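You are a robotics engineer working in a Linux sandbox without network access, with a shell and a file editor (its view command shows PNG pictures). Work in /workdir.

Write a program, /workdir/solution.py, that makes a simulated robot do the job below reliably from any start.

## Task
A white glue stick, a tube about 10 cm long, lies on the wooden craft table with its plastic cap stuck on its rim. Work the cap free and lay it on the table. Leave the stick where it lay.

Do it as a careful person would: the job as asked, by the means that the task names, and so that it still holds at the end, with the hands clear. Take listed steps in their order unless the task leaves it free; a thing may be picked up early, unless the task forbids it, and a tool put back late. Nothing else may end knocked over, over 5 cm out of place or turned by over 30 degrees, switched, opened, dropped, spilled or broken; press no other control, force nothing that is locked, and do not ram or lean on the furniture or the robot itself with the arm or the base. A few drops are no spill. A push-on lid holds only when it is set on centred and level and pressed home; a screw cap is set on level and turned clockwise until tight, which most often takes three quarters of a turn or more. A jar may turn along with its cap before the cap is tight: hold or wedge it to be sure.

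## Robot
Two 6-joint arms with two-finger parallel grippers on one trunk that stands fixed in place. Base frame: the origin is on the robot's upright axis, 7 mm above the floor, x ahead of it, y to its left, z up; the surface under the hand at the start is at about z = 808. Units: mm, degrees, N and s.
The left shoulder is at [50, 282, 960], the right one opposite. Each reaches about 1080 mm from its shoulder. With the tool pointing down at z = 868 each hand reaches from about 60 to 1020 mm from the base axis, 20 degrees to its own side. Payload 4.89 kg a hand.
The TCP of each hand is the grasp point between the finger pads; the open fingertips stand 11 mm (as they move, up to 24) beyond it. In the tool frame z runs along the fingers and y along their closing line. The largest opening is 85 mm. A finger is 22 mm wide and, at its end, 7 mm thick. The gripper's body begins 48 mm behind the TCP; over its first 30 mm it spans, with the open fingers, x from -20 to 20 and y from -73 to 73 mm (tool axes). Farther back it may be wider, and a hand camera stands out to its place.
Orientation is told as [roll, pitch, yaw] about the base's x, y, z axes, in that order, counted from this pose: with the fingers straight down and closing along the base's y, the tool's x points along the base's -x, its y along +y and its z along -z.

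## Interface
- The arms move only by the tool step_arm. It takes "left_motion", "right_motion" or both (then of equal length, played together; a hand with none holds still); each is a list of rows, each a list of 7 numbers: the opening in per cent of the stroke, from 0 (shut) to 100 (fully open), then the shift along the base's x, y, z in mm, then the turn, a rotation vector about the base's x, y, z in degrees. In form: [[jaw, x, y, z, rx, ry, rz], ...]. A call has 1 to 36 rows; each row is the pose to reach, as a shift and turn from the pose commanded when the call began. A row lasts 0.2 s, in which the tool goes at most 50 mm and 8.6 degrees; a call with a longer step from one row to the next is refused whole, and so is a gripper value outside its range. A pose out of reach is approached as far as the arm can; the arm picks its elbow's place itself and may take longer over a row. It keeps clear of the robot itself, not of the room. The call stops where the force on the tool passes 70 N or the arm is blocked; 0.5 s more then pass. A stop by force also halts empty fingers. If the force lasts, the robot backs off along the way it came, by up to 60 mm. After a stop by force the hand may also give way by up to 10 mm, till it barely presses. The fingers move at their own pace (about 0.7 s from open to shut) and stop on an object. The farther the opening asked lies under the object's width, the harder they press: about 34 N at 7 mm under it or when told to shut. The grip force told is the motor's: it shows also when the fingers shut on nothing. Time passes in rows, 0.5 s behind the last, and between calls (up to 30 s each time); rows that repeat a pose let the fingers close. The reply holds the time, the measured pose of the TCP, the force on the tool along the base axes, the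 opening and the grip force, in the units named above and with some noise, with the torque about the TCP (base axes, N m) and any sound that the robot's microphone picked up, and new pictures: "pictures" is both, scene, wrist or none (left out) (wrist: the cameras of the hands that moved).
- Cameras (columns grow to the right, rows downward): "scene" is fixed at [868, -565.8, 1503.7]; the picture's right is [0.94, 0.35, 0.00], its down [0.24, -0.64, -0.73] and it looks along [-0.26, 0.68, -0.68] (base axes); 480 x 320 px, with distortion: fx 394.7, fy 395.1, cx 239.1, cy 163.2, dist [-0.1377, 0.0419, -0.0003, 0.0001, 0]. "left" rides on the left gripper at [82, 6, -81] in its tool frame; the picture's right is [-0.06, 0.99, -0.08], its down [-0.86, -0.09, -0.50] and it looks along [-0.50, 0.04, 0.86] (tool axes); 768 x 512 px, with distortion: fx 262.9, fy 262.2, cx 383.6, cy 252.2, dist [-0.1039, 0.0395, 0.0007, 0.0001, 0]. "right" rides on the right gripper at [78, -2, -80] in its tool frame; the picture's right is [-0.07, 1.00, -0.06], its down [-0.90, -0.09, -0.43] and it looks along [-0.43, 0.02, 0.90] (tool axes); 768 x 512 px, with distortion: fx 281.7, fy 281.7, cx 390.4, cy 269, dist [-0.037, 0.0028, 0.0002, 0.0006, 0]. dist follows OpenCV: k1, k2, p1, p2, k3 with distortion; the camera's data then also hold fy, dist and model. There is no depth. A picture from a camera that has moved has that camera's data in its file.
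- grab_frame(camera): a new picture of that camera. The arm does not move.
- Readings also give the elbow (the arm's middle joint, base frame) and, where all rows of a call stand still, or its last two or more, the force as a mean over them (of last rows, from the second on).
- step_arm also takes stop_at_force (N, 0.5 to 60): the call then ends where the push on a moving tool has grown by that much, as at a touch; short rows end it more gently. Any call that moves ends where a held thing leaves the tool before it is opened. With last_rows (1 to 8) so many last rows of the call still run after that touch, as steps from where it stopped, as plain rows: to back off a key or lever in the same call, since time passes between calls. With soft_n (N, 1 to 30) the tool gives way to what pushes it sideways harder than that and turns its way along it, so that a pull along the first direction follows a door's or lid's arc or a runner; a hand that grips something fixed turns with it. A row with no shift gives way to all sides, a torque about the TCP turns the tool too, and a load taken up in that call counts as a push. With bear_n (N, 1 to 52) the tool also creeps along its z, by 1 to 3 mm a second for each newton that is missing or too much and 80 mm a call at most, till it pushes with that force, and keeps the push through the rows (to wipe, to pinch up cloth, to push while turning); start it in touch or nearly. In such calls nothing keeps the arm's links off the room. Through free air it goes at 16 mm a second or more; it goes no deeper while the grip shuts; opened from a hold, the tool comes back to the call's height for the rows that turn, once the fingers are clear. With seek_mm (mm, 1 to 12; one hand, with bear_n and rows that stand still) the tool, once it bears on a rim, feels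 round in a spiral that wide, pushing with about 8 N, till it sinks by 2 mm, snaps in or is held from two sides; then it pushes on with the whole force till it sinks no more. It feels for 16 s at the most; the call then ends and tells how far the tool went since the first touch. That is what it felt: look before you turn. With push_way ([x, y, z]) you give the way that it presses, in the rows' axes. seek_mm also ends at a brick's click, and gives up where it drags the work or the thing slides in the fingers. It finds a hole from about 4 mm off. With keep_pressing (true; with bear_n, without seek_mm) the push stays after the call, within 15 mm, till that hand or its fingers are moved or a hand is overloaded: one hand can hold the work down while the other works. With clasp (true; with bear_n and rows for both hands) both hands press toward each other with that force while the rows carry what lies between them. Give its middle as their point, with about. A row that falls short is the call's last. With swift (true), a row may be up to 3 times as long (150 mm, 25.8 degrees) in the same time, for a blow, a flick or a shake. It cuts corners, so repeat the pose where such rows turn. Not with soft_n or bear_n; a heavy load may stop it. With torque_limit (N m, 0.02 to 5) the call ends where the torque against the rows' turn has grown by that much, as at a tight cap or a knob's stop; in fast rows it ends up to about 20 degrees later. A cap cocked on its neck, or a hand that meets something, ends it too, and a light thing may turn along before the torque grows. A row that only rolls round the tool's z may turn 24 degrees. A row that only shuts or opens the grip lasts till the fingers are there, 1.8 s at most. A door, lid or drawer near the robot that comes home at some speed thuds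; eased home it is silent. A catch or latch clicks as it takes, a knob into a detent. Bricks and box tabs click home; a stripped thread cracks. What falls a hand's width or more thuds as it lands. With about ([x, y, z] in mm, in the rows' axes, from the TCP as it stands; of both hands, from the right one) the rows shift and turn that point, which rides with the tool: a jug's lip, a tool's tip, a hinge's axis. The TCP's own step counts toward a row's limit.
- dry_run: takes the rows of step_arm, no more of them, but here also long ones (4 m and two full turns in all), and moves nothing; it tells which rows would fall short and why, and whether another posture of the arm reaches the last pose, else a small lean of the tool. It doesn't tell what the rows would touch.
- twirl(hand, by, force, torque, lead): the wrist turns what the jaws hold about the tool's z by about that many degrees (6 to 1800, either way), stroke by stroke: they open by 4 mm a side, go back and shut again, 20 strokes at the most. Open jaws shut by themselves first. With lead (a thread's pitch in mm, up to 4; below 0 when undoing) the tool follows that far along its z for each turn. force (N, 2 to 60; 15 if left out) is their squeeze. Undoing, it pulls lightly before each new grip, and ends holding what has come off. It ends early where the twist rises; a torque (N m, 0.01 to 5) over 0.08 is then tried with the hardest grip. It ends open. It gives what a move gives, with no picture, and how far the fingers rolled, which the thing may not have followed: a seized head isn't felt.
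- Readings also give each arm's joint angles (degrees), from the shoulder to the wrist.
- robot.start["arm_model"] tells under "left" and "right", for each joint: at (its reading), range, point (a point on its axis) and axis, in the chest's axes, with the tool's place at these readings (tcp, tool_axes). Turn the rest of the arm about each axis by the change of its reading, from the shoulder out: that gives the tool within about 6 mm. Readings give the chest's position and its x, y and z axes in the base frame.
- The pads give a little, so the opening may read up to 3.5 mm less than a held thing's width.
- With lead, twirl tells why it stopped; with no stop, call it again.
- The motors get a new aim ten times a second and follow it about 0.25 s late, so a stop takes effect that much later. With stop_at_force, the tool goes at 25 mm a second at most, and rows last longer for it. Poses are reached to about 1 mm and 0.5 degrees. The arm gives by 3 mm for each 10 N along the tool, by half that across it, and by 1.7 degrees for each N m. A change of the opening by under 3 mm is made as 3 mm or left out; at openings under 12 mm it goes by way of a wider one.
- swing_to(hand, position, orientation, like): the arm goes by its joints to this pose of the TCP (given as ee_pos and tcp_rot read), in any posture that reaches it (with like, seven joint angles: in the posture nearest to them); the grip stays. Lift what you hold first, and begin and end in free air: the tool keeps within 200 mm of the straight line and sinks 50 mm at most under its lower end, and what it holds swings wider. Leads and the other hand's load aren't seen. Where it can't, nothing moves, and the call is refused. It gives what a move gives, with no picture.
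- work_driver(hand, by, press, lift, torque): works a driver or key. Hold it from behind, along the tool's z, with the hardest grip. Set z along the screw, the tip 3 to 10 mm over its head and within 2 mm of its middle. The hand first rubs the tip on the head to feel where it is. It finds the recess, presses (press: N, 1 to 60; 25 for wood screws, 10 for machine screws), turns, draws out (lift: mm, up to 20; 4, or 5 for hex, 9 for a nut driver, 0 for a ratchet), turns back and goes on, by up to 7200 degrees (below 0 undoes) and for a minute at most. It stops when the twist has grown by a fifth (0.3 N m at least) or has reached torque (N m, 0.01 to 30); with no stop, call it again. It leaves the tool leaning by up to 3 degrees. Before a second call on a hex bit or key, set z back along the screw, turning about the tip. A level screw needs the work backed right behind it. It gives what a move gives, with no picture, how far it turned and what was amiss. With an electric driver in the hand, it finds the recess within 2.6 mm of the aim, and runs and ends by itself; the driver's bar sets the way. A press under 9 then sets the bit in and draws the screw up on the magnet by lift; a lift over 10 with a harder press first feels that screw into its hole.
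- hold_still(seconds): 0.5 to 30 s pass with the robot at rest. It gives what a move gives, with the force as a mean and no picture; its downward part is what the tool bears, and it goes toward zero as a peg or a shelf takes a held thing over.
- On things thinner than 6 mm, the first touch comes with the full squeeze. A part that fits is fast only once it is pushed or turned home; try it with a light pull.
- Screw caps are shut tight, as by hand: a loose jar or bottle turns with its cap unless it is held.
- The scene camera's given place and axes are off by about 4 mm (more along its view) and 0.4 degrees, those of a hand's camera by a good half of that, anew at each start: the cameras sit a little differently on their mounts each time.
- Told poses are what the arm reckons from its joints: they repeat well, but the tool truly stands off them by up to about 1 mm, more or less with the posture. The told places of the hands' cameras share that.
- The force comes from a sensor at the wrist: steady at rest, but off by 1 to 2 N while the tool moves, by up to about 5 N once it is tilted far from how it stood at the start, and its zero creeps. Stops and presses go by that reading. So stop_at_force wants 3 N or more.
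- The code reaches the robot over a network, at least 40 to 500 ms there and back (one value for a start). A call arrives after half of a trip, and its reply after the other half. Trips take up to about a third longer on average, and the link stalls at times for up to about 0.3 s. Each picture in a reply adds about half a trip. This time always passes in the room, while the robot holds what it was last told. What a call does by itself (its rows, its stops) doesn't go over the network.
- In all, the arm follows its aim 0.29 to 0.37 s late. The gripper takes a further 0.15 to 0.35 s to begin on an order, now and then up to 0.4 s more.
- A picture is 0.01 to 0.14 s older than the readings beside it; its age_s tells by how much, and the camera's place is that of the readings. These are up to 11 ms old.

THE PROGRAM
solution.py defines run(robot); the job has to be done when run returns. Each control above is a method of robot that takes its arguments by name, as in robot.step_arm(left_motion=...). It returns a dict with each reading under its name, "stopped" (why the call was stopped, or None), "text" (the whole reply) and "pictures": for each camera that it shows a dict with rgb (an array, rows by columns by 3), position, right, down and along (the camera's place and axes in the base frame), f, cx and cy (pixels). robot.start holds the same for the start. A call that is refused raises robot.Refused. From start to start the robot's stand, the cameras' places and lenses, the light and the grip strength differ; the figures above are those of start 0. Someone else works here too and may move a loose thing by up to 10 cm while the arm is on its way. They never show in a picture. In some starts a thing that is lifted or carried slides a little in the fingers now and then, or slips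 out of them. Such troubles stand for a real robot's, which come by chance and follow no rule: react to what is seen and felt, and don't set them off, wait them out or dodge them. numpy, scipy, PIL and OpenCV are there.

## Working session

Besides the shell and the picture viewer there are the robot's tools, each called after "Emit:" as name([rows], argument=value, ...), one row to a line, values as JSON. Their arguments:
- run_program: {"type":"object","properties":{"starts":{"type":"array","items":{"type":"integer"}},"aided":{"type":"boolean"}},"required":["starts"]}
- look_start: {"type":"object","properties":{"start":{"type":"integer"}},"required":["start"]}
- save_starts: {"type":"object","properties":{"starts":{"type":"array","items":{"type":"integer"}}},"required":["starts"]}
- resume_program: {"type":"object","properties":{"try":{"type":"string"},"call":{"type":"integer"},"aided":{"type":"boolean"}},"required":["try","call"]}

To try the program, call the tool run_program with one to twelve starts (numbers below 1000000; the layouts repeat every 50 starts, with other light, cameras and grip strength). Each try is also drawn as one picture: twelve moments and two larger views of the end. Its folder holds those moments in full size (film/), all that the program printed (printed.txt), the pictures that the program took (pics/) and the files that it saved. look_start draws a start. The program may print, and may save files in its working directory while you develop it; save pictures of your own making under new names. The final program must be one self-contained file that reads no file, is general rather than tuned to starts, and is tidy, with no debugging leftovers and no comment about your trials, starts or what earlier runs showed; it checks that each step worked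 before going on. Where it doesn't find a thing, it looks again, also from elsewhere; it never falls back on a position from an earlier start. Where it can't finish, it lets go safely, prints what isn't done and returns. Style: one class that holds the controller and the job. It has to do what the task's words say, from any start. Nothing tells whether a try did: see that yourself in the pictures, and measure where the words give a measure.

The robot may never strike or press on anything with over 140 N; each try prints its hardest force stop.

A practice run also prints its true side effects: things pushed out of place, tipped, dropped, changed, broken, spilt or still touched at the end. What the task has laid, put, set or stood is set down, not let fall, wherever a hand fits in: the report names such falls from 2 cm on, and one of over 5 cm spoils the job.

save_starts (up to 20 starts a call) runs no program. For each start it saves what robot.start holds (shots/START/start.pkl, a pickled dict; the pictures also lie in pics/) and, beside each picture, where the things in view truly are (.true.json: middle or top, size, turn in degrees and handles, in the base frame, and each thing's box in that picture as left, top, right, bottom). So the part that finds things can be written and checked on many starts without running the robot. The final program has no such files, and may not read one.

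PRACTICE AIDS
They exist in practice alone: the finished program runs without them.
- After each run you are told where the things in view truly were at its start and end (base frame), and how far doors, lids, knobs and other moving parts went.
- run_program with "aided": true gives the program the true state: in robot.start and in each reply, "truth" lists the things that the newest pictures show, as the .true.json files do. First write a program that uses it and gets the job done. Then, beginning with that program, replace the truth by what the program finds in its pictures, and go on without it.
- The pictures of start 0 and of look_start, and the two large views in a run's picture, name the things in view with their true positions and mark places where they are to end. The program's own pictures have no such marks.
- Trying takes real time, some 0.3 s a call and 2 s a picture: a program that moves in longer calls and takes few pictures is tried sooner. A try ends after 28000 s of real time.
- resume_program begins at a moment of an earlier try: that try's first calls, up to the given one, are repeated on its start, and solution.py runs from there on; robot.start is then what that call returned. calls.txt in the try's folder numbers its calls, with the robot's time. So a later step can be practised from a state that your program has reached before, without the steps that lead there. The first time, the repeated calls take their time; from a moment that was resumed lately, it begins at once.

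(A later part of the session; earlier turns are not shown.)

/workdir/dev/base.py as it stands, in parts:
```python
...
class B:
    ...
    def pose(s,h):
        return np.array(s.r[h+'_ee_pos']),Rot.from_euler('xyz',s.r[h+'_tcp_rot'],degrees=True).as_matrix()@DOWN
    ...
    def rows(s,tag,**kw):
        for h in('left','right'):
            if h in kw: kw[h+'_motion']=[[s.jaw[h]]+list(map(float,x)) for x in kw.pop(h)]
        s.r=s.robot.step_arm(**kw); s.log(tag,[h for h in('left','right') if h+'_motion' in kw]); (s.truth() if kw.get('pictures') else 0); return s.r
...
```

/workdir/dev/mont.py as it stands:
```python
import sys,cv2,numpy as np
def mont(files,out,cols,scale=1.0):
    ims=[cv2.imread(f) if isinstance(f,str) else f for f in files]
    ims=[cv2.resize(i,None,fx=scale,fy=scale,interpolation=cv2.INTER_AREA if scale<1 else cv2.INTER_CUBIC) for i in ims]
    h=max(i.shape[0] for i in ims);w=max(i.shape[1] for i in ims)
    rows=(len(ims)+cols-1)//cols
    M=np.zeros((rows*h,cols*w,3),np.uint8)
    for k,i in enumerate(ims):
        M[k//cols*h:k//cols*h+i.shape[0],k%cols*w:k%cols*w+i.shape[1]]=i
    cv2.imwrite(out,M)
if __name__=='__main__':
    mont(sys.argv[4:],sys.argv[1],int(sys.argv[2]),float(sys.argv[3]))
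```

Emit:
run_program(starts=[0,1,2,5,6,12], aided=true)

```text
start 0: the program ran to its end; ended at 76 s after 28 calls; force stops 0; side effects: none; picture: runs/005_start0/film.png
truly, at the start (base frame, mm): glue stick middle [829.0, -69.0, 818.0], turned -95.0 degrees; black fine-liner pen middle [941.0, 358.0, 813.0], turned -119.0 degrees; glue stick cap middle [864.0, -72.0, 818.0], turned -95.0 degrees; hello stamp middle [800.0, -623.0, 820.0], turned -101.0 degrees; foam-taped card layer middle [974.0, -439.0, 810.0], turned -98.0 degrees; clear piercing ruler middle [974.0, -448.0, 812.0], turned -169.0 degrees
truly, at the end (base frame, mm): glue stick middle [829.0, -68.0, 818.0], turned -95.0 degrees; glue stick cap middle [759.0, 101.0, 818.0], turned 0.0 degrees; black fine-liner pen middle [941.0, 358.0, 813.0], turned -119.0 degrees; fine-liner cap middle [986.0, 332.0, 813.0], turned -119.0 degrees; oblong card blank middle [951.0, 481.0, 808.0], turned -59.0 degrees; oblong card blank middle [933.0, 529.0, 809.0], turned -62.0 degrees; blue card strip middle [1083.0, 460.0, 808.0], turned -145.0 degrees; pink card strip middle [1134.0, 329.0, 808.0], turned -108.0 degrees; yellow ink pad middle [1133.0, 151.0, 817.0], turned -92.0 degrees; oblong card blank middle [958.0, 607.0, 808.0], turned -93.0 degrees; hello stamp middle [800.0, -623.0, 820.0], turned -101.0 degrees; foam-taped card layer middle [974.0, -439.0, 810.0], turned -98.0 degrees; clear piercing ruler middle [974.0, -448.0, 812.0], turned -169.0 degrees
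, 0.03] w 18.9 33.5
    | stopped in row 8 (left hand): the force on the tool changed by as much as was asked; the commanded pose now lies on the row's line, as far along as the tool got
    truth [('ick', [758.0, 1.0, 830.0], 0.0, 90), ('cap', [759.0, 103.0, 819.0], -1.0, 90)]
cap open t 44.3  
    l [759.0, 113.9, 835.4] [0.0, -20.1, -90.2] F [0.1, -0.1, 1.1] T [0.05, -0.01, 0.02] w 45.2 0.0
    truth [('ick', [758.0, 1.0, 830.0], 0.0, 90), ('cap', [759.0, 101.0, 818.0], 0.0, 90)]
cap up t 47.0  
    l [759.0, 113.8, 905.9] [0.0, -20.1, -90.2] F [0.2, 0.1, 0.2] T [-0.01, 0.0, -0.02] w 45.2 0.0
    truth [('ick', [758.0, 1.0, 830.0], 0.0, 90), ('cap', [759.0, 101.0, 818.0], 0.0, 90)]
cap away t 49.2  
    l [759.2, 263.8, 996.1] [0.0, -20.2, -90.2] F [0.2, -0.2, 0.3] T [0.04, -0.02, -0.01] w 85.2 0.1
    truth [('ick', [758.0, 2.0, 830.0], 0.0, 90), ('cap', [759.0, 101.0, 818.0], 0.0, 90)]
back t 53.6  
    r [814.4, -68.2, 846.5] [0.1, -19.9, -4.9] F [-0.3, -0.3, -1.7] T [0.04, -0.12, 0.04] w 19.2 33.4
    truth [('ick', [829.0, -68.0, 827.0], -89.0, 92), ('cap', [759.0, 101.0, 818.0], 0.0, 90)]
stick down t 56.1 STOP stopped in row 7 (right hand): the force on the tool changed by as much as was asked; the commanded pose now lies on the row's line, as far along as the tool got
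    r [814.7, -67.9, 838.0] [0.1, -20.0, -4.9] F [-0.5, -0.7, -0.2] T [0.1, -0.14, 0.07] w 19.2 33.7
    | stopped in row 7 (right hand): the force on the tool changed by as much as was asked; the commanded pose now lies on the row's line, as far along as the tool got
    truth [('ick', [829.0, -68.0, 818.0], -89.0, 92), ('cap', [759.0, 101.0, 818.0], 0.0, 90)]
open t 57.8  
    r [814.6, -67.8, 838.0] [0.1, -20.0, -4.9] F [-0.3, -0.6, -0.9] T [0.06, -0.09, 0.04] w 45.2 0.0
    truth [('ick', [829.0, -68.0, 818.0], -95.0, 90), ('cap', [759.0, 101.0, 818.0], 0.0, 90)]
up t 60.4  
    r [814.0, -67.4, 894.0] [0.1, -20.0, -5.4] F [-0.4, -1.2, -1.0] T [0.14, -0.11, 0.06] w 45.2 0.1
    truth [('ick', [829.0, -68.0, 818.0], -95.0, 90), ('cap', [759.0, 101.0, 818.0], 0.0, 90)]
away t 61.9  
    r [784.3, -65.3, 955.1] [-0.1, -10.0, -4.8] F [-0.1, -0.2, -0.6] T [0.02, -0.04, 0.01] w 85.2 0.0
    truth [('ick', [829.0, -68.0, 818.0], -95.0, 90), ('cap', [759.0, 101.0, 818.0], 0.0, 90)]
end t 75.8  
    r [647.4, -306.4, 1085.3] [-0.1, -0.4, -0.3] F [0.0, -0.9, 0.6] T [0.1, 0.01, 0.01] w 85.2 0.0
    truth [('ick', [829.0, -68.0, 818.0], -95.0, 90), ('cap', [759.0, 101.0, 818.0], 0.0, 90)]

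start 1: the program ran to its end; ended at 59 s after 25 calls; force stops 0; side effects: none; picture: runs/005_start1/film.png
truly, at the start (base frame, mm): glue stick middle [882.0, -116.0, 837.0], turned -94.0 degrees; glue stick cap middle [917.0, -119.0, 837.0], turned -94.0 degrees
truly, at the end (base frame, mm): glue stick middle [882.0, -116.0, 837.0], turned -94.0 degrees; glue stick cap middle [814.0, 88.0, 837.0], turned 1.0 degrees; black fine-liner pen middle [1063.0, 306.0, 832.0], turned -59.0 degrees; oblong card blank middle [964.0, 478.0, 827.0], turned -89.0 degrees; oblong card blank middle [1059.0, 413.0, 827.0], turned -53.0 degrees; fine-liner cap middle [1109.0, 332.0, 832.0], turned -59.0 degrees; pink card strip middle [1118.0, 387.0, 827.0], turned -76.0 degrees
 w 19.2 78.5
    | stopped in row 8 (left hand): the force on the tool changed by as much as was asked; the commanded pose now lies on the row's line, as far along as the tool got
    truth [('ick', [812.0, 0.0, 849.0], 0.0, 90), ('cap', [813.0, 89.0, 838.0], 0.0, 90)]
cap open t 30.9  
    l [812.3, 102.0, 853.6] [0.0, -20.0, -90.0] F [-0.5, 0.2, -0.8] T [-0.07, -0.07, 0.05] w 44.8 0.1
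    truth [('ick', [812.0, 0.0, 849.0], 0.0, 90), ('cap', [814.0, 88.0, 837.0], 1.0, 90)]
cap up t 33.2  
    l [812.4, 102.2, 924.2] [0.0, -20.0, -90.0] F [-0.9, 0.0, -1.5] T [-0.06, -0.11, 0.05] w 44.8 0.1
    truth [('ick', [812.0, 0.0, 849.0], 0.0, 90), ('cap', [814.0, 88.0, 837.0], 1.0, 90)]
cap away t 34.9  
    l [812.4, 253.5, 1014.9] [-0.1, -20.0, -89.9] F [-1.1, -0.6, -0.6] T [0.07, -0.15, 0.04] w 84.8 0.1
    truth [('ick', [812.0, 1.0, 849.0], 0.0, 90), ('cap', [814.0, 88.0, 837.0], 1.0, 90)]
back t 39.0  
    r [867.2, -115.6, 864.5] [-0.1, -20.2, -3.9] F [0.2, 0.3, -1.2] T [-0.08, 0.01, -0.01] w 19.2 78.5
    truth [('ick', [882.0, -116.0, 848.0], -95.0, 90), ('cap', [814.0, 88.0, 837.0], 1.0, 90)]
stick down t 41.4 STOP stopped in row 9 (right hand): the force on the tool changed by as much as was asked; the commanded pose now lies on the row's line, as far along as the tool got
    r [867.4, -115.0, 853.1] [-0.1, -20.1, -3.9] F [0.5, 0.4, -0.3] T [-0.06, 0.06, -0.02] w 19.2 78.7
    | stopped in row 9 (right hand): the force on the tool changed by as much as was asked; the commanded pose now lies on the row's line, as far along as the tool got
    truth [('ick', [882.0, -116.0, 837.0], -94.0, 90), ('cap', [814.0, 88.0, 837.0], 1.0, 90)]
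open t 42.8  
    r [867.5, -115.0, 853.1] [-0.1, -20.1, -3.9] F [0.3, 0.4, -0.2] T [-0.05, 0.04, -0.02] w 44.8 0.1
    truth [('ick', [882.0, -116.0, 837.0], -94.0, 90), ('cap', [814.0, 88.0, 837.0], 1.0, 90)]
up t 44.7  
    r [866.9, -115.2, 912.9] [0.1, -19.7, -3.9] F [0.8, 0.2, -0.7] T [-0.03, 0.09, -0.03] w 44.8 0.1
    truth [('ick', [882.0, -116.0, 837.0], -94.0, 90), ('cap', [814.0, 88.0, 837.0], 1.0, 90)]
away t 46.3  
    r [837.6, -112.3, 972.7] [0.2, -10.1, -4.3] F [0.4, 0.5, -0.5] T [-0.08, 0.03, -0.02] w 84.8 0.0
    truth [('ick', [882.0, -116.0, 837.0], -94.0, 90), ('cap', [814.0, 88.0, 837.0], 1.0, 90)]
end t 59.2  
    r [655.7, -336.1, 1050.7] [-0.1, -0.1, 0.1] F [0.5, 0.2, -1.1] T [-0.03, 0.06, 0.01] w 84.8 0.1
    truth [('ick', [882.0, -116.0, 837.0], -94.0, 90), ('cap', [814.0, 88.0, 837.0], 1.0, 90)]

start 2: the program ran to its end; ended at 72 s after 28 calls; force stops 0; side effects: none; picture: runs/005_start2/film.png
truly, at the start (base frame, mm): glue stick middle [805.0, -77.0, 924.0], turned -97.0 degrees
truly, at the end (base frame, mm): glue stick middle [805.0, -78.0, 924.0], turned -97.0 degrees; glue stick cap middle [734.0, 104.0, 923.0], turned 0.0 degrees; black fine-liner pen middle [951.0, 462.0, 918.0], turned -124.0 degrees; fine-liner cap middle [999.0, 429.0, 919.0], turned -124.0 degrees; oblong card blank middle [1030.0, 482.0, 913.0], turned -105.0 degrees; oblong card blank middle [1024.0, 551.0, 914.0], turned -128.0 degrees
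6, -0.01] w 20.7 95.6
    | stopped in row 8 (left hand): the force on the tool changed by as much as was asked; the commanded pose now lies on the row's line, as far along as the tool got
    truth [('ick', [736.0, -1.0, 936.0], 0.0, 90), ('cap', [734.0, 104.0, 924.0], 0.0, 90)]
cap open t 41.6  
    l [734.4, 117.3, 939.7] [0.0, -20.0, -90.0] F [1.5, 0.4, 0.0] T [-0.09, 0.17, -0.02] w 44.8 0.2
    truth [('ick', [736.0, -1.0, 936.0], 0.0, 90), ('cap', [734.0, 104.0, 923.0], 0.0, 90)]
cap up t 44.1  
    l [735.4, 117.3, 1011.3] [0.0, -19.9, -90.0] F [1.1, 1.3, -0.7] T [-0.23, 0.17, -0.01] w 44.4 0.1
    truth [('ick', [736.0, -1.0, 936.0], 0.0, 90), ('cap', [734.0, 104.0, 923.0], 0.0, 90)]
cap away t 46.1  
    l [734.9, 267.5, 1101.9] [0.1, -20.1, -90.0] F [1.4, 0.6, -0.9] T [-0.13, 0.18, -0.04] w 84.7 0.1
    truth [('ick', [736.0, -1.0, 936.0], 0.0, 90), ('cap', [734.0, 104.0, 923.0], 0.0, 90)]
back t 50.5  
    r [789.7, -74.8, 951.6] [-0.1, -20.2, -7.0] F [-0.1, 0.2, 0.3] T [-0.02, 0.0, 0.0] w 21.1 95.7
    truth [('ick', [805.0, -77.0, 935.0], -98.0, 90), ('cap', [734.0, 104.0, 923.0], 0.0, 90)]
stick down t 53.2 STOP stopped in row 9 (right hand): the force on the tool changed by as much as was asked; the commanded pose now lies on the row's line, as far along as the tool got
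    r [790.5, -75.2, 939.8] [0.2, -19.9, -7.0] F [-0.4, 0.0, 1.4] T [0.01, -0.08, 0.0] w 21.1 95.5
    | stopped in row 9 (right hand): the force on the tool changed by as much as was asked; the commanded pose now lies on the row's line, as far along as the tool got
    truth [('ick', [806.0, -78.0, 924.0], -97.0, 90), ('cap', [734.0, 104.0, 923.0], 0.0, 90)]
open t 54.7  
    r [790.5, -75.2, 939.8] [0.2, -19.8, -7.0] F [-0.2, -0.2, 0.4] T [0.02, -0.04, 0.0] w 45.5 0.2
    truth [('ick', [805.0, -78.0, 924.0], -97.0, 90), ('cap', [734.0, 104.0, 923.0], 0.0, 90)]
up t 56.9  
    r [789.2, -75.8, 999.1] [0.0, -20.2, -6.9] F [-0.2, -0.7, 0.2] T [0.1, -0.03, 0.0] w 45.5 0.3
    truth [('ick', [805.0, -78.0, 924.0], -97.0, 90), ('cap', [734.0, 104.0, 923.0], 0.0, 90)]
away t 58.4  
    r [759.8, -71.4, 1059.8] [-0.2, -10.1, -7.3] F [-0.2, 0.4, 0.0] T [-0.05, -0.03, -0.04] w 85.1 0.1
    truth [('ick', [805.0, -78.0, 924.0], -97.0, 90), ('cap', [734.0, 104.0, 923.0], 0.0, 90)]
end t 72.0  
    r [506.1, -238.3, 1225.0] [0.0, 0.0, 0.1] F [0.3, 0.2, -0.1] T [-0.01, 0.04, -0.02] w 85.1 0.0
    truth [('ick', [805.0, -78.0, 924.0], -97.0, 90), ('cap', [734.0, 104.0, 923.0], 0.0, 90)]

start 5: the program ran to its end; ended at 70 s after 26 calls; force stops 0; side effects: none; picture: runs/005_start5/film.png
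truly, at the start (base frame, mm): glue stick middle [850.0, 59.0, 931.0], turned -85.0 degrees
truly, at the end (base frame, mm): glue stick middle [850.0, 59.0, 931.0], turned -85.0 degrees; glue stick cap middle [780.0, -98.0, 931.0], turned 180.0 degrees; foam-taped card layer middle [1088.0, -325.0, 922.0], turned -88.0 degrees; clear piercing ruler middle [1091.0, -335.0, 925.0], turned -159.0 degrees; hello stamp middle [909.0, -574.0, 934.0], turned -138.0 degrees; thanks stamp middle [1023.0, -513.0, 934.0], turned -116.0 degrees; white twine middle [1128.0, -185.0, 924.0]; blue thread bobbin middle [1149.0, -111.0, 923.0], turned -123.0 degrees
1.5 35.2
    | stopped in row 8 (right hand): the force on the tool changed by as much as was asked; the commanded pose now lies on the row's line, as far along as the tool got
    truth [('ick', [780.0, 1.0, 943.0], -180.0, 90), ('cap', [780.0, -98.0, 931.0], -180.0, 90)]
cap open t 39.0  
    r [780.3, -112.3, 946.8] [-0.3, -19.8, 90.0] F [0.9, 0.1, 1.0] T [-0.04, 0.09, 0.02] w 44.7 0.1
    truth [('ick', [780.0, 1.0, 943.0], -180.0, 90), ('cap', [780.0, -98.0, 931.0], 180.0, 90)]
cap up t 41.5  
    r [779.7, -113.1, 1019.2] [-0.4, -19.8, 90.0] F [0.6, 0.1, 0.2] T [0.0, 0.05, 0.0] w 44.7 0.0
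    truth [('ick', [780.0, 1.0, 943.0], -180.0, 90), ('cap', [780.0, -98.0, 931.0], 180.0, 90)]
cap away t 44.3  
    r [780.2, -262.0, 1108.6] [-0.3, -19.8, 90.0] F [0.6, 0.1, 1.2] T [-0.05, 0.05, 0.03] w 84.7 0.1
    truth [('ick', [780.0, 1.0, 943.0], -180.0, 90), ('cap', [780.0, -98.0, 931.0], 180.0, 90)]
back t 48.4  
    l [834.7, 57.2, 958.0] [-0.1, -19.9, 5.1] F [0.2, 0.9, -1.2] T [-0.16, -0.01, 0.01] w 21.5 34.5
    truth [('ick', [849.0, 59.0, 943.0], -84.0, 90), ('cap', [780.0, -98.0, 931.0], 180.0, 90)]
stick down t 51.0 STOP stopped in row 9 (left hand): the force on the tool changed by as much as was asked; the commanded pose now lies on the row's line, as far along as the tool got
    l [835.1, 57.5, 946.8] [-0.1, -19.9, 5.0] F [0.5, 1.1, -0.5] T [-0.18, 0.05, 0.03] w 21.5 34.6
    | stopped in row 9 (left hand): the force on the tool changed by as much as was asked; the commanded pose now lies on the row's line, as far along as the tool got
    truth [('ick', [850.0, 59.0, 931.0], -85.0, 90), ('cap', [780.0, -98.0, 931.0], 180.0, 90)]
open t 52.7  
    l [835.2, 57.5, 946.8] [-0.1, -19.9, 5.0] F [0.2, 1.1, -1.0] T [-0.18, 0.0, 0.02] w 44.7 0.2
    truth [('ick', [850.0, 59.0, 931.0], -85.0, 90), ('cap', [780.0, -98.0, 931.0], 180.0, 90)]
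up t 55.0  
    l [834.0, 57.8, 1007.0] [-0.1, -19.9, 5.0] F [0.2, 1.0, -1.4] T [-0.17, -0.02, -0.01] w 44.7 0.0
    truth [('ick', [850.0, 59.0, 931.0], -85.0, 90), ('cap', [780.0, -98.0, 931.0], 180.0, 90)]
away t 56.4  
    l [805.0, 55.9, 1066.1] [0.1, -10.4, 4.9] F [0.1, 0.5, -1.2] T [-0.08, -0.03, 0.02] w 84.4 0.1
    truth [('ick', [850.0, 59.0, 931.0], -85.0, 90), ('cap', [780.0, -98.0, 931.0], 180.0, 90)]
end t 69.9  
    l [519.5, 210.2, 1210.9] [0.0, 0.0, -0.1] F [0.3, 0.3, 0.1] T [-0.02, 0.04, 0.01] w 84.7 0.0
    truth [('ick', [850.0, 59.0, 931.0], -85.0, 90), ('cap', [780.0, -98.0, 931.0], 180.0, 90)]

start 6: the program ran to its end; ended at 84 s after 33 calls; force stops 0; side effects: none; picture: runs/005_start6/film.png
truly, at the start (base frame, mm): glue stick middle [908.0, 54.0, 817.0], turned -83.0 degrees
truly, at the end (base frame, mm): glue stick middle [907.0, 54.0, 817.0], turned -83.0 degrees; glue stick cap middle [838.0, -112.0, 818.0], turned 180.0 degrees; hello stamp middle [959.0, -492.0, 819.0], turned -144.0 degrees; foam-taped card layer middle [1125.0, -280.0, 809.0], turned -87.0 degrees; clear piercing ruler middle [1128.0, -289.0, 812.0], turned -158.0 degrees; thanks stamp middle [1082.0, -457.0, 819.0], turned -91.0 degrees; brown powdered gift tag middle [1048.0, -561.0, 808.0], turned -92.0 degrees; black ink pad lid middle [1156.0, -459.0, 822.0], turned -94.0 degrees; black ink pad middle [1156.0, -459.0, 816.0], turned -94.0 degrees; grey powdered gift tag middle [1045.0, -594.0, 808.0], turned -85.0 degrees; white twine middle [1203.0, -166.0, 810.0]; blue thread bobbin middle [1175.0, -90.0, 810.0], turned -121.0 degrees; black tweezers middle [1230.0, -302.0, 812.0], turned -79.0 degrees; pink thread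 bobbin middle [1199.0, -93.0, 811.0], turned -68.0 degrees
truly, parts that move: tweezers arm turns from 3 (shut) to 0 (open) degrees: 2.6 at the start, 2.6 to 2.6 on the way, 2.6 at the end
0 61.3
    | stopped in row 3 (right hand): the force on the tool changed by as much as was asked; the commanded pose now lies on the row's line, as far along as the tool got
    truth [('ick', [837.0, 0.0, 829.0], -178.0, 91), ('cap', [839.0, -112.0, 818.0], -180.0, 90)]
cap open t 50.8  
    r [837.6, -128.1, 849.5] [-0.1, -20.0, 90.0] F [0.5, -0.1, 0.3] T [0.02, 0.09, 0.01] w 44.8 0.0
    truth [('ick', [837.0, 0.0, 829.0], -178.0, 91), ('cap', [838.0, -112.0, 818.0], 180.0, 90)]
cap up t 53.3  
    r [837.9, -129.8, 910.9] [-0.1, -20.0, 89.9] F [0.5, -1.0, -0.3] T [0.15, 0.09, 0.01] w 44.8 0.0
    truth [('ick', [837.0, 0.0, 829.0], -178.0, 91), ('cap', [838.0, -112.0, 818.0], 180.0, 90)]
cap away t 55.5  
    r [838.4, -279.8, 1000.3] [-0.1, -20.1, 90.0] F [0.6, -0.2, 0.7] T [0.01, 0.11, 0.01] w 84.8 0.1
    truth [('ick', [838.0, 0.0, 829.0], -178.0, 91), ('cap', [838.0, -112.0, 818.0], 180.0, 90)]
back t 60.1  
    l [893.7, 52.9, 845.8] [0.0, -19.9, 7.0] F [0.7, -0.2, 1.1] T [0.0, 0.14, 0.03] w 19.2 77.8
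    truth [('ick', [908.0, 54.0, 826.0], -79.0, 91), ('cap', [838.0, -112.0, 818.0], 180.0, 90)]
stick down t 62.5 STOP stopped in row 7 (left hand): the force on the tool changed by as much as was asked; the commanded pose now lies on the row's line, as far along as the tool got
    l [893.0, 52.1, 837.3] [-0.1, -19.9, 6.9] F [0.2, -0.3, 1.2] T [0.02, 0.04, 0.04] w 19.2 76.9
    | stopped in row 7 (left hand): the force on the tool changed by as much as was asked; the commanded pose now lies on the row's line, as far along as the tool got
    truth [('ick', [907.0, 54.0, 818.0], -80.0, 91), ('cap', [838.0, -112.0, 818.0], 180.0, 90)]
open t 64.3  
    l [893.1, 52.1, 837.3] [-0.1, -19.9, 6.9] F [0.0, -0.2, 0.6] T [0.02, 0.02, 0.03] w 44.8 0.1
    truth [('ick', [907.0, 54.0, 817.0], -83.0, 90), ('cap', [838.0, -112.0, 818.0], 180.0, 90)]
up t 66.6  
    l [893.5, 52.8, 894.4] [-0.1, -19.9, 6.9] F [1.2, -0.6, -0.7] T [0.06, 0.11, 0.05] w 44.8 0.1
    truth [('ick', [907.0, 54.0, 817.0], -83.0, 90), ('cap', [838.0, -112.0, 818.0], 180.0, 90)]
away t 68.2  
    l [863.2, 48.0, 953.9] [0.2, -10.3, 7.1] F [0.6, 0.1, 0.3] T [-0.02, 0.1, 0.02] w 84.8 0.0
    truth [('ick', [907.0, 54.0, 817.0], -83.0, 90), ('cap', [838.0, -112.0, 818.0], 180.0, 90)]
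end t 83.2  
    l [588.0, 268.1, 1063.6] [0.1, 0.1, 0.0] F [-0.1, -0.4, -0.4] T [0.07, -0.01, 0.0] w 84.8 0.0
    truth [('ick', [907.0, 54.0, 817.0], -83.0, 90), ('cap', [838.0, -112.0, 818.0], 180.0, 90)]

start 12: the program ran to its end; ended at 85 s after 31 calls; force stops 0; side effects: none; picture: runs/005_start12/film.png
truly, at the start (base frame, mm): glue stick middle [759.0, -67.0, 951.0], turned -95.0 degrees; glue stick cap middle [800.0, -71.0, 951.0], turned -95.0 degrees
truly, at the end (base frame, mm): glue stick middle [759.0, -66.0, 951.0], turned -95.0 degrees; glue stick cap middle [689.0, 117.0, 951.0], turned 0.0 degrees; black fine-liner pen middle [942.0, 415.0, 945.0], turned -133.0 degrees; fine-liner cap middle [985.0, 373.0, 946.0], turned -133.0 degrees; oblong card blank middle [952.0, 546.0, 940.0], turned -74.0 degrees
01] w 21.8 85.7
    | stopped in row 8 (left hand): the force on the tool changed by as much as was asked; the commanded pose now lies on the row's line, as far along as the tool got
    truth [('ick', [689.0, 1.0, 963.0], 1.0, 90), ('cap', [689.0, 117.0, 951.0], 0.0, 90)]
cap open t 50.4  
    l [688.9, 128.4, 966.2] [-0.4, -19.8, -89.9] F [0.4, -0.1, -0.5] T [-0.03, 0.09, 0.0] w 44.8 0.0
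    truth [('ick', [689.0, 1.0, 963.0], 1.0, 90), ('cap', [689.0, 117.0, 951.0], 0.0, 90)]
cap up t 53.2  
    l [689.2, 128.7, 1038.0] [-0.4, -19.8, -89.9] F [0.0, 0.8, -1.0] T [-0.17, 0.04, -0.01] w 44.8 0.2
    truth [('ick', [689.0, 1.0, 963.0], 1.0, 90), ('cap', [689.0, 117.0, 951.0], 0.0, 90)]
cap away t 55.5  
    l [689.4, 278.8, 1129.1] [-0.3, -19.9, -89.9] F [0.6, 0.2, -1.1] T [-0.08, 0.1, -0.04] w 84.7 0.0
    truth [('ick', [689.0, 1.0, 963.0], 1.0, 90), ('cap', [689.0, 117.0, 951.0], 0.0, 90)]
back t 59.9  
    r [743.4, -65.7, 978.5] [-0.1, -20.0, -5.0] F [-2.1, -0.6, -0.7] T [0.11, -0.31, 0.06] w 21.8 85.4
    truth [('ick', [759.0, -66.0, 962.0], -94.0, 90), ('cap', [689.0, 117.0, 951.0], 0.0, 90)]
stick down t 62.8 STOP stopped in row 8 (right hand): the force on the tool changed by as much as was asked; the commanded pose now lies on the row's line, as far along as the tool got
    r [743.9, -65.5, 966.8] [-0.2, -20.1, -4.9] F [-1.9, -1.0, 0.2] T [0.16, -0.31, 0.09] w 21.8 85.5
    | stopped in row 8 (right hand): the force on the tool changed by as much as was asked; the commanded pose now lies on the row's line, as far along as the tool got
    truth [('ick', [759.0, -66.0, 951.0], -94.0, 90), ('cap', [689.0, 117.0, 951.0], 0.0, 90)]
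open t 64.6  
    r [743.9, -65.4, 966.9] [-0.2, -20.1, -4.9] F [-2.4, -1.2, -0.3] T [0.19, -0.33, 0.1] w 44.8 0.1
    truth [('ick', [759.0, -66.0, 951.0], -95.0, 90), ('cap', [689.0, 117.0, 951.0], 0.0, 90)]
up t 67.0  
    r [743.7, -65.8, 1026.1] [0.4, -19.9, -5.1] F [-2.3, -1.2, -1.1] T [0.19, -0.34, 0.08] w 44.8 0.0
    truth [('ick', [759.0, -66.0, 951.0], -95.0, 90), ('cap', [689.0, 117.0, 951.0], 0.0, 90)]
away t 69.3  
    r [713.5, -64.0, 1086.9] [0.0, -10.0, -4.9] F [-1.0, -0.5, -0.9] T [0.09, -0.16, 0.03] w 84.7 0.0
    truth [('ick', [759.0, -66.0, 951.0], -95.0, 90), ('cap', [689.0, 117.0, 951.0], 0.0, 90)]
end t 84.0  
    r [511.2, -229.8, 1166.9] [-0.1, 0.0, -0.3] F [0.0, 0.0, 0.1] T [0.0, 0.0, 0.0] w 84.7 0.1
    truth [('ick', [759.0, -66.0, 951.0], -95.0, 90), ('cap', [689.0, 117.0, 951.0], 0.0, 90)]
```

```bash
cd /workdir; for s in 0 1 2 5 6 12; do echo == $s; f=runs/005_start$s/printed.txt; grep -A2 '^down' $f | sed -n 2p | cut -c1-120; grep TOUCH $f; grep -A3 -E '^(shut|lift|carry|cap shut)' $f | grep -E 'truth|shut|lift|carry' | paste - - | cut -c1-150;  grep -A2 '^pull' $f | grep -E ' F |heard' | sed 's/.*\] F/F/' | cut -c1-80 | tail -7; done
```

```text
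== 0
    r [814.3, -67.1, 832.9] [0.0, -20.0, -5.0] F [-0.7, -1.5, 0.6] T [0.18, -0.14, 0.1] w 40.5 0.2
TOUCH height 24.899999999999977 k 1.0
shut t 14.4  	    truth [('ick', [829.0, -69.0, 818.0], -95.0, 90), ('cap', [864.0, -72.0, 818.0], -95.0, 90)]
lift t 16.2  	    truth [('ick', [829.0, -69.0, 829.0], -95.0, 90), ('cap', [864.0, -72.0, 829.0], -95.0, 90)]
carry t 20.6  	    truth [('ick', [758.0, 2.0, 830.0], 0.0, 90), ('cap', [758.0, 37.0, 830.0], 0.0, 90)]
cap shut t 30.8  	    truth [('ick', [758.0, 1.0, 830.0], 0.0, 90), ('cap', [759.0, 36.0, 830.0], 0.0, 90)]
F [-1.5, -8.0, 0.7] T [0.05, 0.01, 0.02] w 18.9 33.8
F [-1.1, -16.3, 1.0] T [0.03, 0.05, 0.02] w 18.9 33.4
F [-0.7, -19.6, 0.8] T [0.02, -0.03, 0.1] w 18.9 33.7
F [0.1, -0.3, 0.4] T [0.04, -0.01, -0.01] w 18.9 33.8
    | heard: pop
== 1
    r [867.0, -115.3, 851.4] [0.1, -19.9, -4.0] F [0.1, 0.0, 0.3] T [-0.04, 0.03, 0.01] w 40.4 0.3
TOUCH height 24.526582278480987 k 1.0126582278481013
shut t 11.4  	    truth [('ick', [882.0, -115.0, 837.0], -94.0, 90), ('cap', [917.0, -118.0, 837.0], -94.0, 90)]
lift t 12.7  	    truth [('ick', [882.0, -116.0, 848.0], -96.0, 90), ('cap', [917.0, -119.0, 848.0], -96.0, 90)]
carry t 16.5  	    truth [('ick', [812.0, 1.0, 849.0], 0.0, 90), ('cap', [811.0, 36.0, 849.0], 0.0, 90)]
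cap shut t 24.1  	    truth [('ick', [812.0, 0.0, 849.0], 0.0, 90), ('cap', [812.0, 36.0, 849.0], 0.0, 90)]
F [-0.4, -0.2, -0.8] T [-0.03, -0.04, 0.01] w 19.2 78.5
    | heard: pop
== 2
    r [789.9, -75.6, 938.1] [0.0, -19.9, -6.9] F [-0.6, -0.7, 1.4] T [0.1, -0.01, 0.01] w 40.3 0.2
TOUCH height 25.1126582278481 k 1.1012658227848102
shut t 13.5  	    truth [('ick', [805.0, -78.0, 924.0], -97.0, 90), ('cap', [844.0, -83.0, 924.0], -97.0, 90)]
lift t 15.0  	    truth [('ick', [805.0, -78.0, 935.0], -97.0, 90), ('cap', [844.0, -82.0, 935.0], -97.0, 90)]
carry t 19.4  	    truth [('ick', [736.0, -1.0, 936.0], -1.0, 90), ('cap', [735.0, 38.0, 936.0], -1.0, 90)]
cap shut t 29.0  	    truth [('ick', [735.0, -1.0, 936.0], 0.0, 90), ('cap', [735.0, 38.0, 936.0], 0.0, 90)]
F [4.1, -7.2, -0.6] T [-0.11, 0.11, 0.09] w 20.7 95.7
F [3.2, -14.9, 0.0] T [-0.08, 0.12, 0.08] w 20.7 95.4
F [4.7, -20.0, -0.3] T [0.0, 0.21, 0.07] w 20.7 96.1
F [1.1, -0.7, -0.8] T [0.05, 0.14, 0.0] w 20.7 96.0
    | heard: pop
== 5
    l [834.5, 57.9, 945.3] [0.0, -19.9, 5.0] F [-0.2, 0.4, 0.8] T [-0.12, 0.07, 0.06] w 40.0 0.2
TOUCH height 25.692405063291062 k 1.139240506329114
shut t 14.6  	    truth [('ick', [850.0, 59.0, 931.0], -85.0, 90), ('cap', [890.0, 62.0, 931.0], -85.0, 90)]
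lift t 16.1  	    truth [('ick', [849.0, 59.0, 944.0], -85.0, 90), ('cap', [888.0, 63.0, 944.0], -85.0, 90)]
carry t 20.2  	    truth [('ick', [780.0, 1.0, 943.0], -180.0, 90), ('cap', [780.0, -39.0, 943.0], -180.0, 90)]
cap shut t 29.8  	    truth [('ick', [780.0, 1.0, 943.0], -180.0, 90), ('cap', [780.0, -39.0, 943.0], -180.0, 90)]
F [2.6, 6.6, 0.8] T [-0.01, 0.01, -0.07] w 21.5 34.7
F [1.4, -0.1, 0.8] T [-0.02, 0.14, 0.05] w 21.5 34.5
    | heard: pop
== 6
    l [893.0, 52.1, 832.6] [0.0, -20.1, 6.7] F [-0.4, -0.5, 1.5] T [-0.01, 0.02, 0.04] w 40.0 0.4
TOUCH height 25.600000000000023 k 1.0
shut t 14.2  	    truth [('ick', [908.0, 54.0, 817.0], -83.0, 90), ('cap', [943.0, 58.0, 817.0], -83.0, 90)]
lift t 16.0  	    truth [('ick', [907.0, 54.0, 829.0], -83.0, 90), ('cap', [942.0, 58.0, 829.0], -83.0, 90)]
carry t 20.5  	    truth [('ick', [837.0, 0.0, 829.0], -179.0, 90), ('cap', [837.0, -35.0, 829.0], -179.0, 90)]
cap shut t 30.4  	    truth [('ick', [837.0, 0.0, 829.0], -179.0, 90), ('cap', [837.0, -35.0, 829.0], -178.0, 91)]
F [0.4, 21.9, 0.5] T [0.19, 0.12, -0.01] w 18.8 77.6
F [-1.2, 26.0, 0.1] T [0.31, 0.09, -0.04] w 18.8 77.4
F [-0.2, 29.0, 0.4] T [0.33, 0.13, -0.04] w 18.8 77.3
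F [-0.5, 32.7, 0.8] T [0.45, 0.13, -0.06] w 18.8 77.6
F [-0.7, 36.0, 1.4] T [0.55, 0.12, -0.07] w 18.8 77.9
F [0.8, -0.5, -0.1] T [0.09, 0.12, 0.01] w 18.8 77.3
    | heard: pop
== 12
    r [743.5, -66.0, 965.1] [0.0, -20.0, -5.0] F [-2.8, -0.6, 0.5] T [0.12, -0.34, 0.07] w 40.3 0.0
TOUCH height 25.61898734177214 k 1.1518987341772151
shut t 14.3  	    truth [('ick', [759.0, -67.0, 951.0], -95.0, 90), ('cap', [800.0, -70.0, 951.0], -95.0, 90)]
lift t 16.2  	    truth [('ick', [759.0, -65.0, 962.0], -95.0, 90), ('cap', [799.0, -69.0, 962.0], -95.0, 90)]
carry t 20.7  	    truth [('ick', [689.0, 1.0, 964.0], 0.0, 90), ('cap', [689.0, 41.0, 964.0], 0.0, 90)]
cap shut t 31.2  	    truth [('ick', [689.0, 1.0, 963.0], 0.0, 90), ('cap', [689.0, 41.0, 963.0], 0.0, 90)]
F [-2.0, -16.8, -0.8] T [-0.16, -0.01, -0.02] w 21.8 85.7
F [-2.1, -21.0, -0.9] T [-0.23, -0.03, 0.01] w 21.8 85.7
F [-1.9, -24.9, -0.6] T [-0.24, 0.06, -0.03] w 21.8 85.1
F [-1.0, -29.3, -0.8] T [-0.24, 0.08, 0.01] w 21.8 86.1
F [-1.1, -33.8, -0.5] T [-0.15, 0.08, 0.03] w 21.8 85.3
F [0.2, 0.3, -1.3] T [-0.1, 0.06, -0.02] w 21.8 86.0
    | heard: pop
```

```bash
cd /workdir; P=runs/005_start12/pics; ls $P/*.png | xargs -n1 basename | tr '\n' ' '; python dev/mont.py dev/m1.png 3 0.85 $(ls $P/*_left.png $P/*_right.png | sort | tail -14 | sed -n '2p;3p;4p;6p;7p;8p;9p;12p;13p')
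```

```text
000_left.png 000_right.png 000_scene.png 001_right.png 001_scene.png 002_right.png 002_scene.png 003_right.png 004_right.png 007_right.png 008_right.png 010_right.png 011_left.png 013_left.png 015_left.png 026_left.png 026_right.png 026_scene.png 027_left.png 028_left.png 029_left.png 031_left.png 032_right.png 034_right.png 035_right.png 036_right.png 038_right.png 038_scene.png 041_right.png 041_scene.png 
```

View /workdir/dev/m1.png

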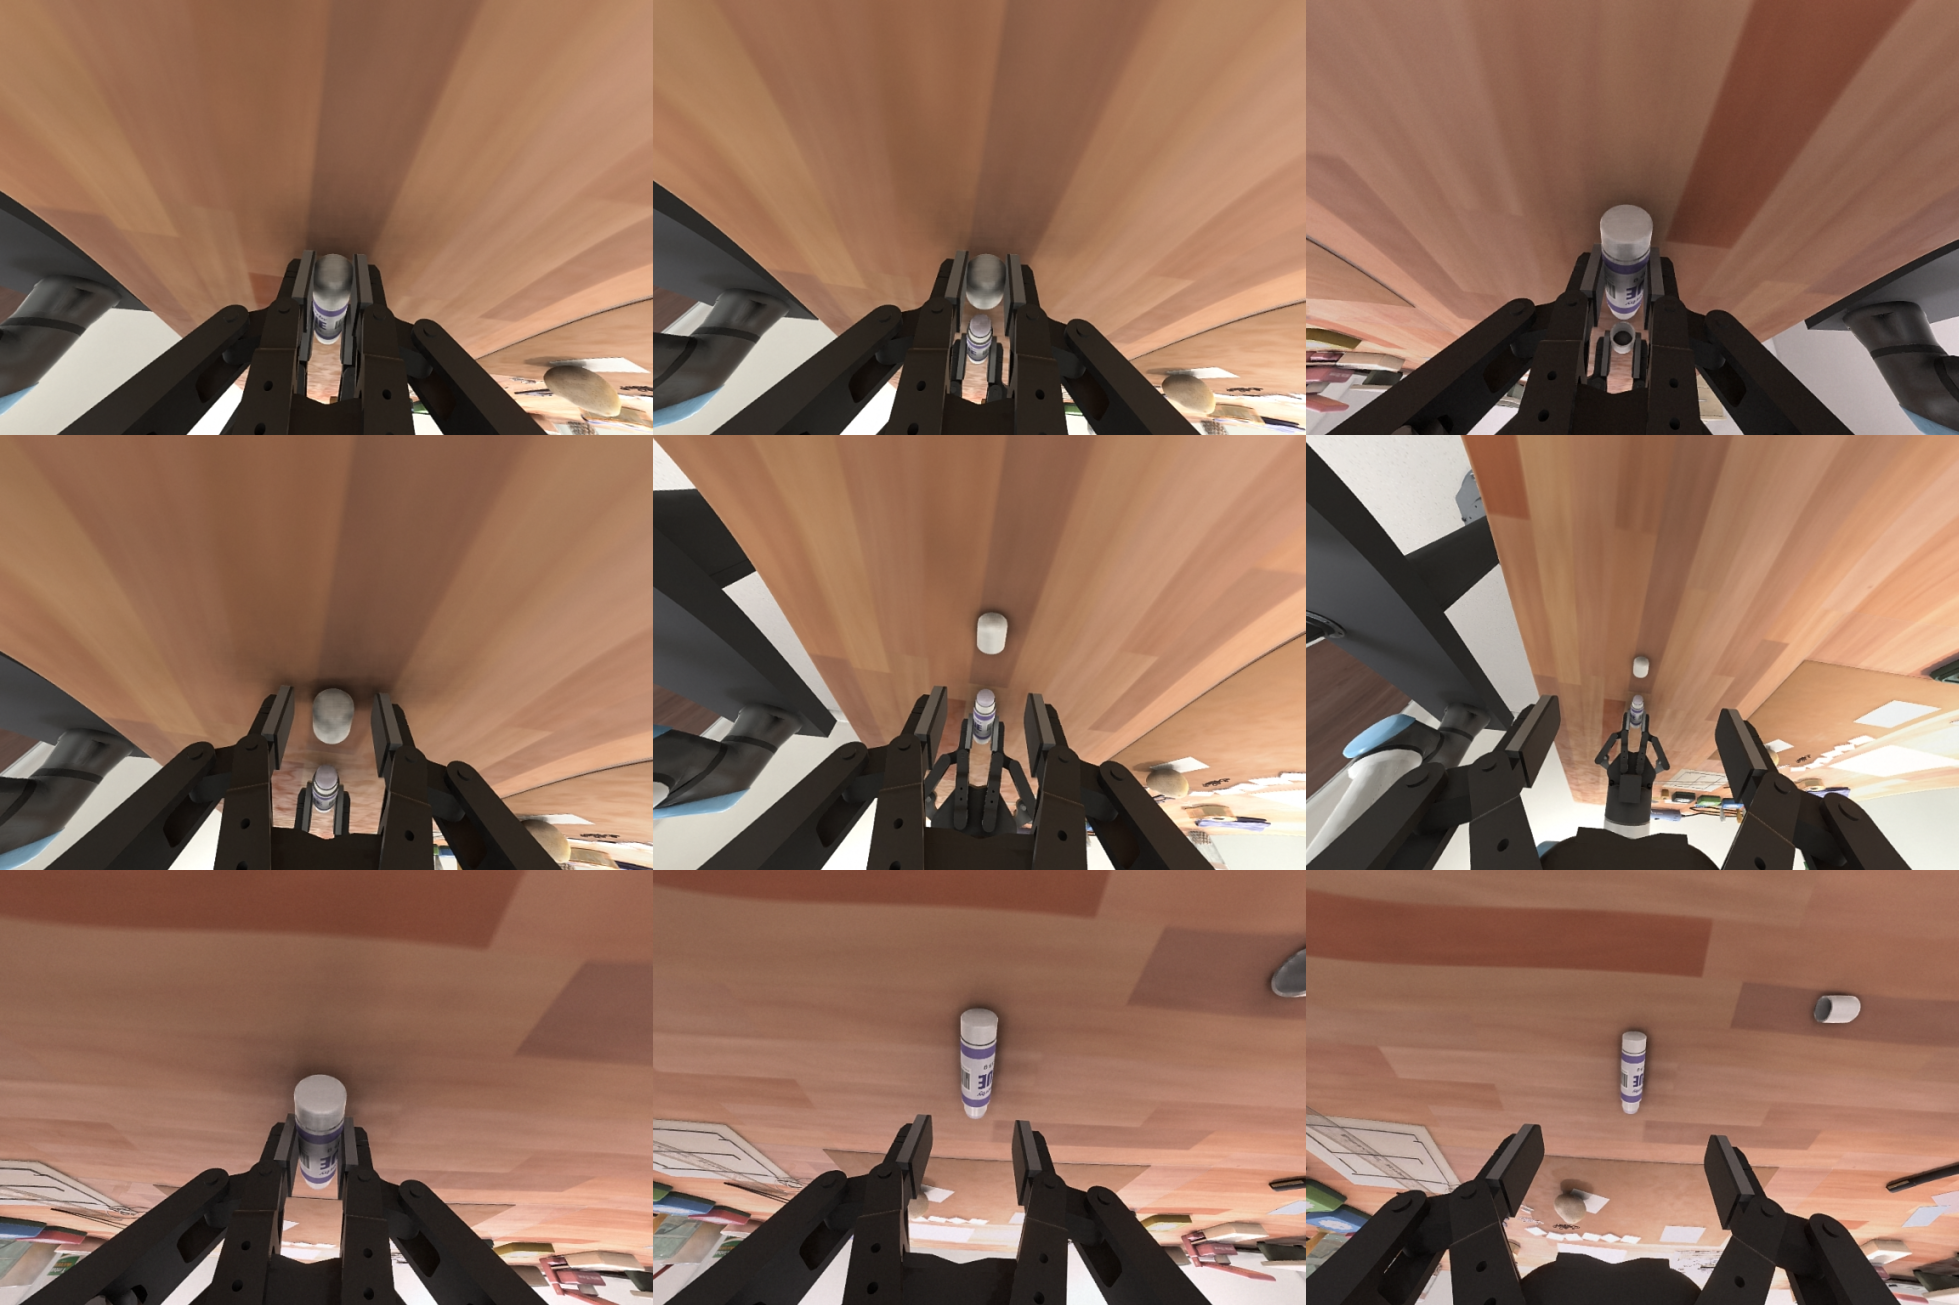

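```bash
cd /workdir; grep -A12 '^apart' runs/005_start6/printed.txt | cut -c1-140; grep -E '^[a-z]' runs/005_start12/printed.txt | head -14 | cut -c1-30 | cat -n
cat > dev/e3.py <<'E'
def run(robot):
    b=B(robot); b.jaw={'left':0,'right':0}
    C,H='left','right'; a=np.array([0,1.,0])
    p,R=b.pose(C); about=list(map(float,R[:,2]*17))
    b.rows('pull',**{C:[np.r_[a*8,0,0,0]]*3})
    for t in (4,4,4,4,-8,-8,-8,-8,8,8):
        b.rows('twist %d'%t,**{C:[np.r_[0,0,0,a*t]]*3},about=about)
    b.rows('look',**{C:[np.zeros(6)]*2},pictures='wrist')
    for i in range(14):
        b.rows('pull',**{C:[np.r_[a*3,0,0,0]]*3})
        if 'pop' in b.r['text'] or abs(b.r[C+'_force'][1])<3: break
E
cat dev/base.py dev/e3.py > solution.py
```

```text
apart t 46.9  
    l [837.4, 14.8, 846.5] [0.1, -19.8, -90.0] F [0.3, -0.1, -0.6] T [-0.02, 0.05, 0.01] w 19.2 77.6
    r [838.1, -129.3, 850.3] [-0.1, -20.0, 89.9] F [-0.8, -3.4, 10.4] T [0.07, 0.18, 0.02] w 0.0 25.9
    truth [('ick', [837.0, 0.0, 830.0], -178.0, 91), ('cap', [838.0, -112.0, 818.0], 179.0, 90)]
cap down t 48.9 STOP stopped in row 3 (right hand): the force on the tool changed by as much as was asked; the commanded pose now lies on th
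    r [838.6, -129.2, 850.4] [-0.1, -20.0, 90.0] F [0.5, -0.9, 1.6] T [0.09, 0.12, 0.01] w 0.0 61.3
    | stopped in row 3 (right hand): the force on the tool changed by as much as was asked; the commanded pose now lies on the row's line, a
    truth [('ick', [837.0, 0.0, 829.0], -178.0, 91), ('cap', [839.0, -112.0, 818.0], -180.0, 90)]
cap open t 50.8  
    r [837.6, -128.1, 849.5] [-0.1, -20.0, 90.0] F [0.5, -0.1, 0.3] T [0.02, 0.09, 0.01] w 44.8 0.0
    truth [('ick', [837.0, 0.0, 829.0], -178.0, 91), ('cap', [838.0, -112.0, 818.0], 180.0, 90)]
cap up t 53.3  
    r [837.9, -129.8, 910.9] [-0.1, -20.0, 89.9] F [0.5, -1.0, -0.3] T [0.15, 0.09, 0.01] w 44.8 0.0
     1	look t 2.3  
     2	look2 t 4.4  
     3	look3 t 6.6  
     4	down t 10.8 STOP stopped in ro
     5	up t 12.2  
     6	shut t 14.3  
     7	lift t 16.2  
     8	carry t 20.7  
     9	cap look t 24.4  
    10	cap pre t 26.6  
    11	cap in t 29.2  
    12	cap shut t 31.2  
    13	pull t 33.2  
    14	pull t 34.8  
```

Emit:
resume_program(try="runs/005_start12", call=12, aided=true)

```text
start 12: the program ran to its end; ended at 62 s after 18 calls; force stops 0; side effects: glue stick was pushed out of place; glue stick is still touched; glue stick/cap is still touched; picture: runs/006_start12/film.png
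truly, at the start (base frame, mm): glue stick middle [759.0, -67.0, 951.0], turned -95.0 degrees; glue stick cap middle [800.0, -71.0, 951.0], turned -95.0 degrees
truly, at the end (base frame, mm): glue stick middle [689.0, 1.0, 963.0], turned 1.0 degrees; glue stick cap middle [689.0, 67.0, 962.0], turned 0.0 degrees; egg-shaped blending sponge middle [1022.0, -183.0, 962.0]; small square card middle [1040.0, -164.0, 942.0], turned -120.0 degrees; brown craft sheet middle [1078.0, -74.0, 941.0], turned -95.0 degrees; fine-liner cap middle [985.0, 373.0, 946.0], turned -133.0 degrees; black fine-liner pen middle [942.0, 415.0, 945.0], turned -133.0 degrees; blue thread bobbin middle [1028.0, -293.0, 943.0], turned -133.0 degrees
pull t 33.1  
    l [688.1, 57.3, 978.1] [-0.5, -20.1, -90.0] F [-1.5, -11.1, -0.7] T [-0.1, 0.01, -0.03] w 21.8 85.9
twist 4 t 34.7  
    l [689.1, 57.2, 977.5] [-4.7, -19.9, -88.3] F [-1.6, -10.8, -0.4] T [-0.2, -0.01, -0.07] w 21.8 85.3
twist 4 t 36.4  
    l [690.3, 57.2, 978.0] [-8.9, -19.7, -86.9] F [-2.1, -10.4, -1.5] T [-0.25, 0.02, -0.08] w 21.8 85.3
twist 4 t 38.0  
    l [691.7, 56.9, 977.8] [-12.9, -19.4, -85.8] F [-2.2, -10.3, -1.3] T [-0.27, 0.06, -0.06] w 21.8 85.1
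twist 4 t 39.7  
    l [692.2, 57.1, 977.9] [-17.3, -19.0, -84.0] F [-0.9, -10.3, -1.2] T [-0.23, 0.08, -0.07] w 21.8 85.8
twist -8 t 41.4  
    l [690.2, 57.6, 977.6] [-9.0, -20.0, -87.0] F [-1.1, -11.8, -0.3] T [-0.1, 0.13, -0.08] w 21.8 85.9
twist -8 t 43.1  
    l [687.9, 57.7, 977.4] [-0.4, -20.2, -89.9] F [-1.0, -11.0, 0.3] T [-0.18, 0.07, -0.05] w 21.8 86.2
twist -8 t 44.7  
    l [685.6, 57.4, 977.4] [8.2, -20.0, -92.7] F [0.0, -11.4, -0.1] T [-0.13, 0.13, -0.08] w 21.8 85.5
twist -8 t 46.3  
    l [683.9, 57.4, 977.5] [16.6, -19.4, -95.8] F [-0.3, -11.7, -0.4] T [-0.08, 0.12, -0.04] w 21.8 85.8
twist 8 t 48.0  
    l [685.5, 57.5, 977.4] [8.4, -20.0, -92.8] F [-0.7, -11.4, -0.5] T [-0.16, 0.06, -0.07] w 21.8 85.2
twist 8 t 49.7  
    l [687.9, 57.3, 977.6] [-0.3, -20.2, -89.8] F [-0.7, -11.4, -0.2] T [-0.18, 0.1, -0.11] w 21.8 85.7
look t 51.2  
    l [687.9, 57.4, 977.5] [-0.3, -20.2, -89.8] F [-0.9, -11.4, -0.2] T [-0.19, 0.09, -0.11] w 21.8 86.0
    truth [('ick', [689.0, 5.0, 963.0], 0.0, 90), ('cap', [688.0, 45.0, 962.0], 2.0, 90)]
pull t 53.0  
    l [687.8, 58.6, 977.5] [-0.3, -20.3, -89.8] F [-1.4, -14.8, -0.2] T [-0.2, 0.05, -0.09] w 21.8 85.5
pull t 54.6  
    l [687.8, 60.2, 977.6] [-0.3, -20.4, -89.8] F [-1.8, -20.0, -0.4] T [-0.18, 0.09, -0.11] w 21.8 85.9
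pull t 56.4  
    l [687.2, 61.9, 977.1] [-0.3, -20.5, -89.8] F [-1.0, -23.9, 0.7] T [-0.18, 0.11, -0.09] w 21.8 86.0
pull t 58.2  
    l [687.2, 63.3, 977.8] [-0.3, -20.6, -89.9] F [-1.6, -27.7, -0.3] T [-0.22, 0.06, -0.05] w 21.8 85.7
pull t 59.9  
    l [686.9, 65.0, 977.6] [-0.3, -20.7, -89.9] F [-1.8, -32.9, -0.6] T [-0.21, 0.03, -0.01] w 21.8 85.7
pull t 61.5  
    l [688.7, 79.3, 977.1] [-0.3, -19.8, -89.5] F [0.0, 0.1, -1.1] T [-0.07, 0.02, -0.01] w 21.8 85.8
    | heard: pop
```

```bash
cd /workdir; cat > dev/e3.py <<'E'
def run(robot):
    b=B(robot); b.jaw={'left':0,'right':0}
    C,H='left','right'; a=np.array([0,1.,0])
    p,R=b.pose(C); about=list(map(float,R[:,2]*17-a*12))
    b.rows('pull',**{C:[np.r_[a*15,0,0,0]]*3})
    for ax in (UP,np.array([1.,0,0])):
      for t in (3,3,-6,-6,6):
        b.rows('rock %d'%t,**{C:[np.r_[0,0,0,ax*t]]*3},about=about)
    b.rows('look',**{C:[np.zeros(6)]*2},pictures='wrist')
    for i in range(14):
        b.rows('pull',**{C:[np.r_[a*3,0,0,0]]*3})
        if 'pop' in b.r['text'] or abs(b.r[C+'_force'][1])<3: break
E
cat dev/base.py dev/e3.py > solution.py
```

```text
(no output)
```

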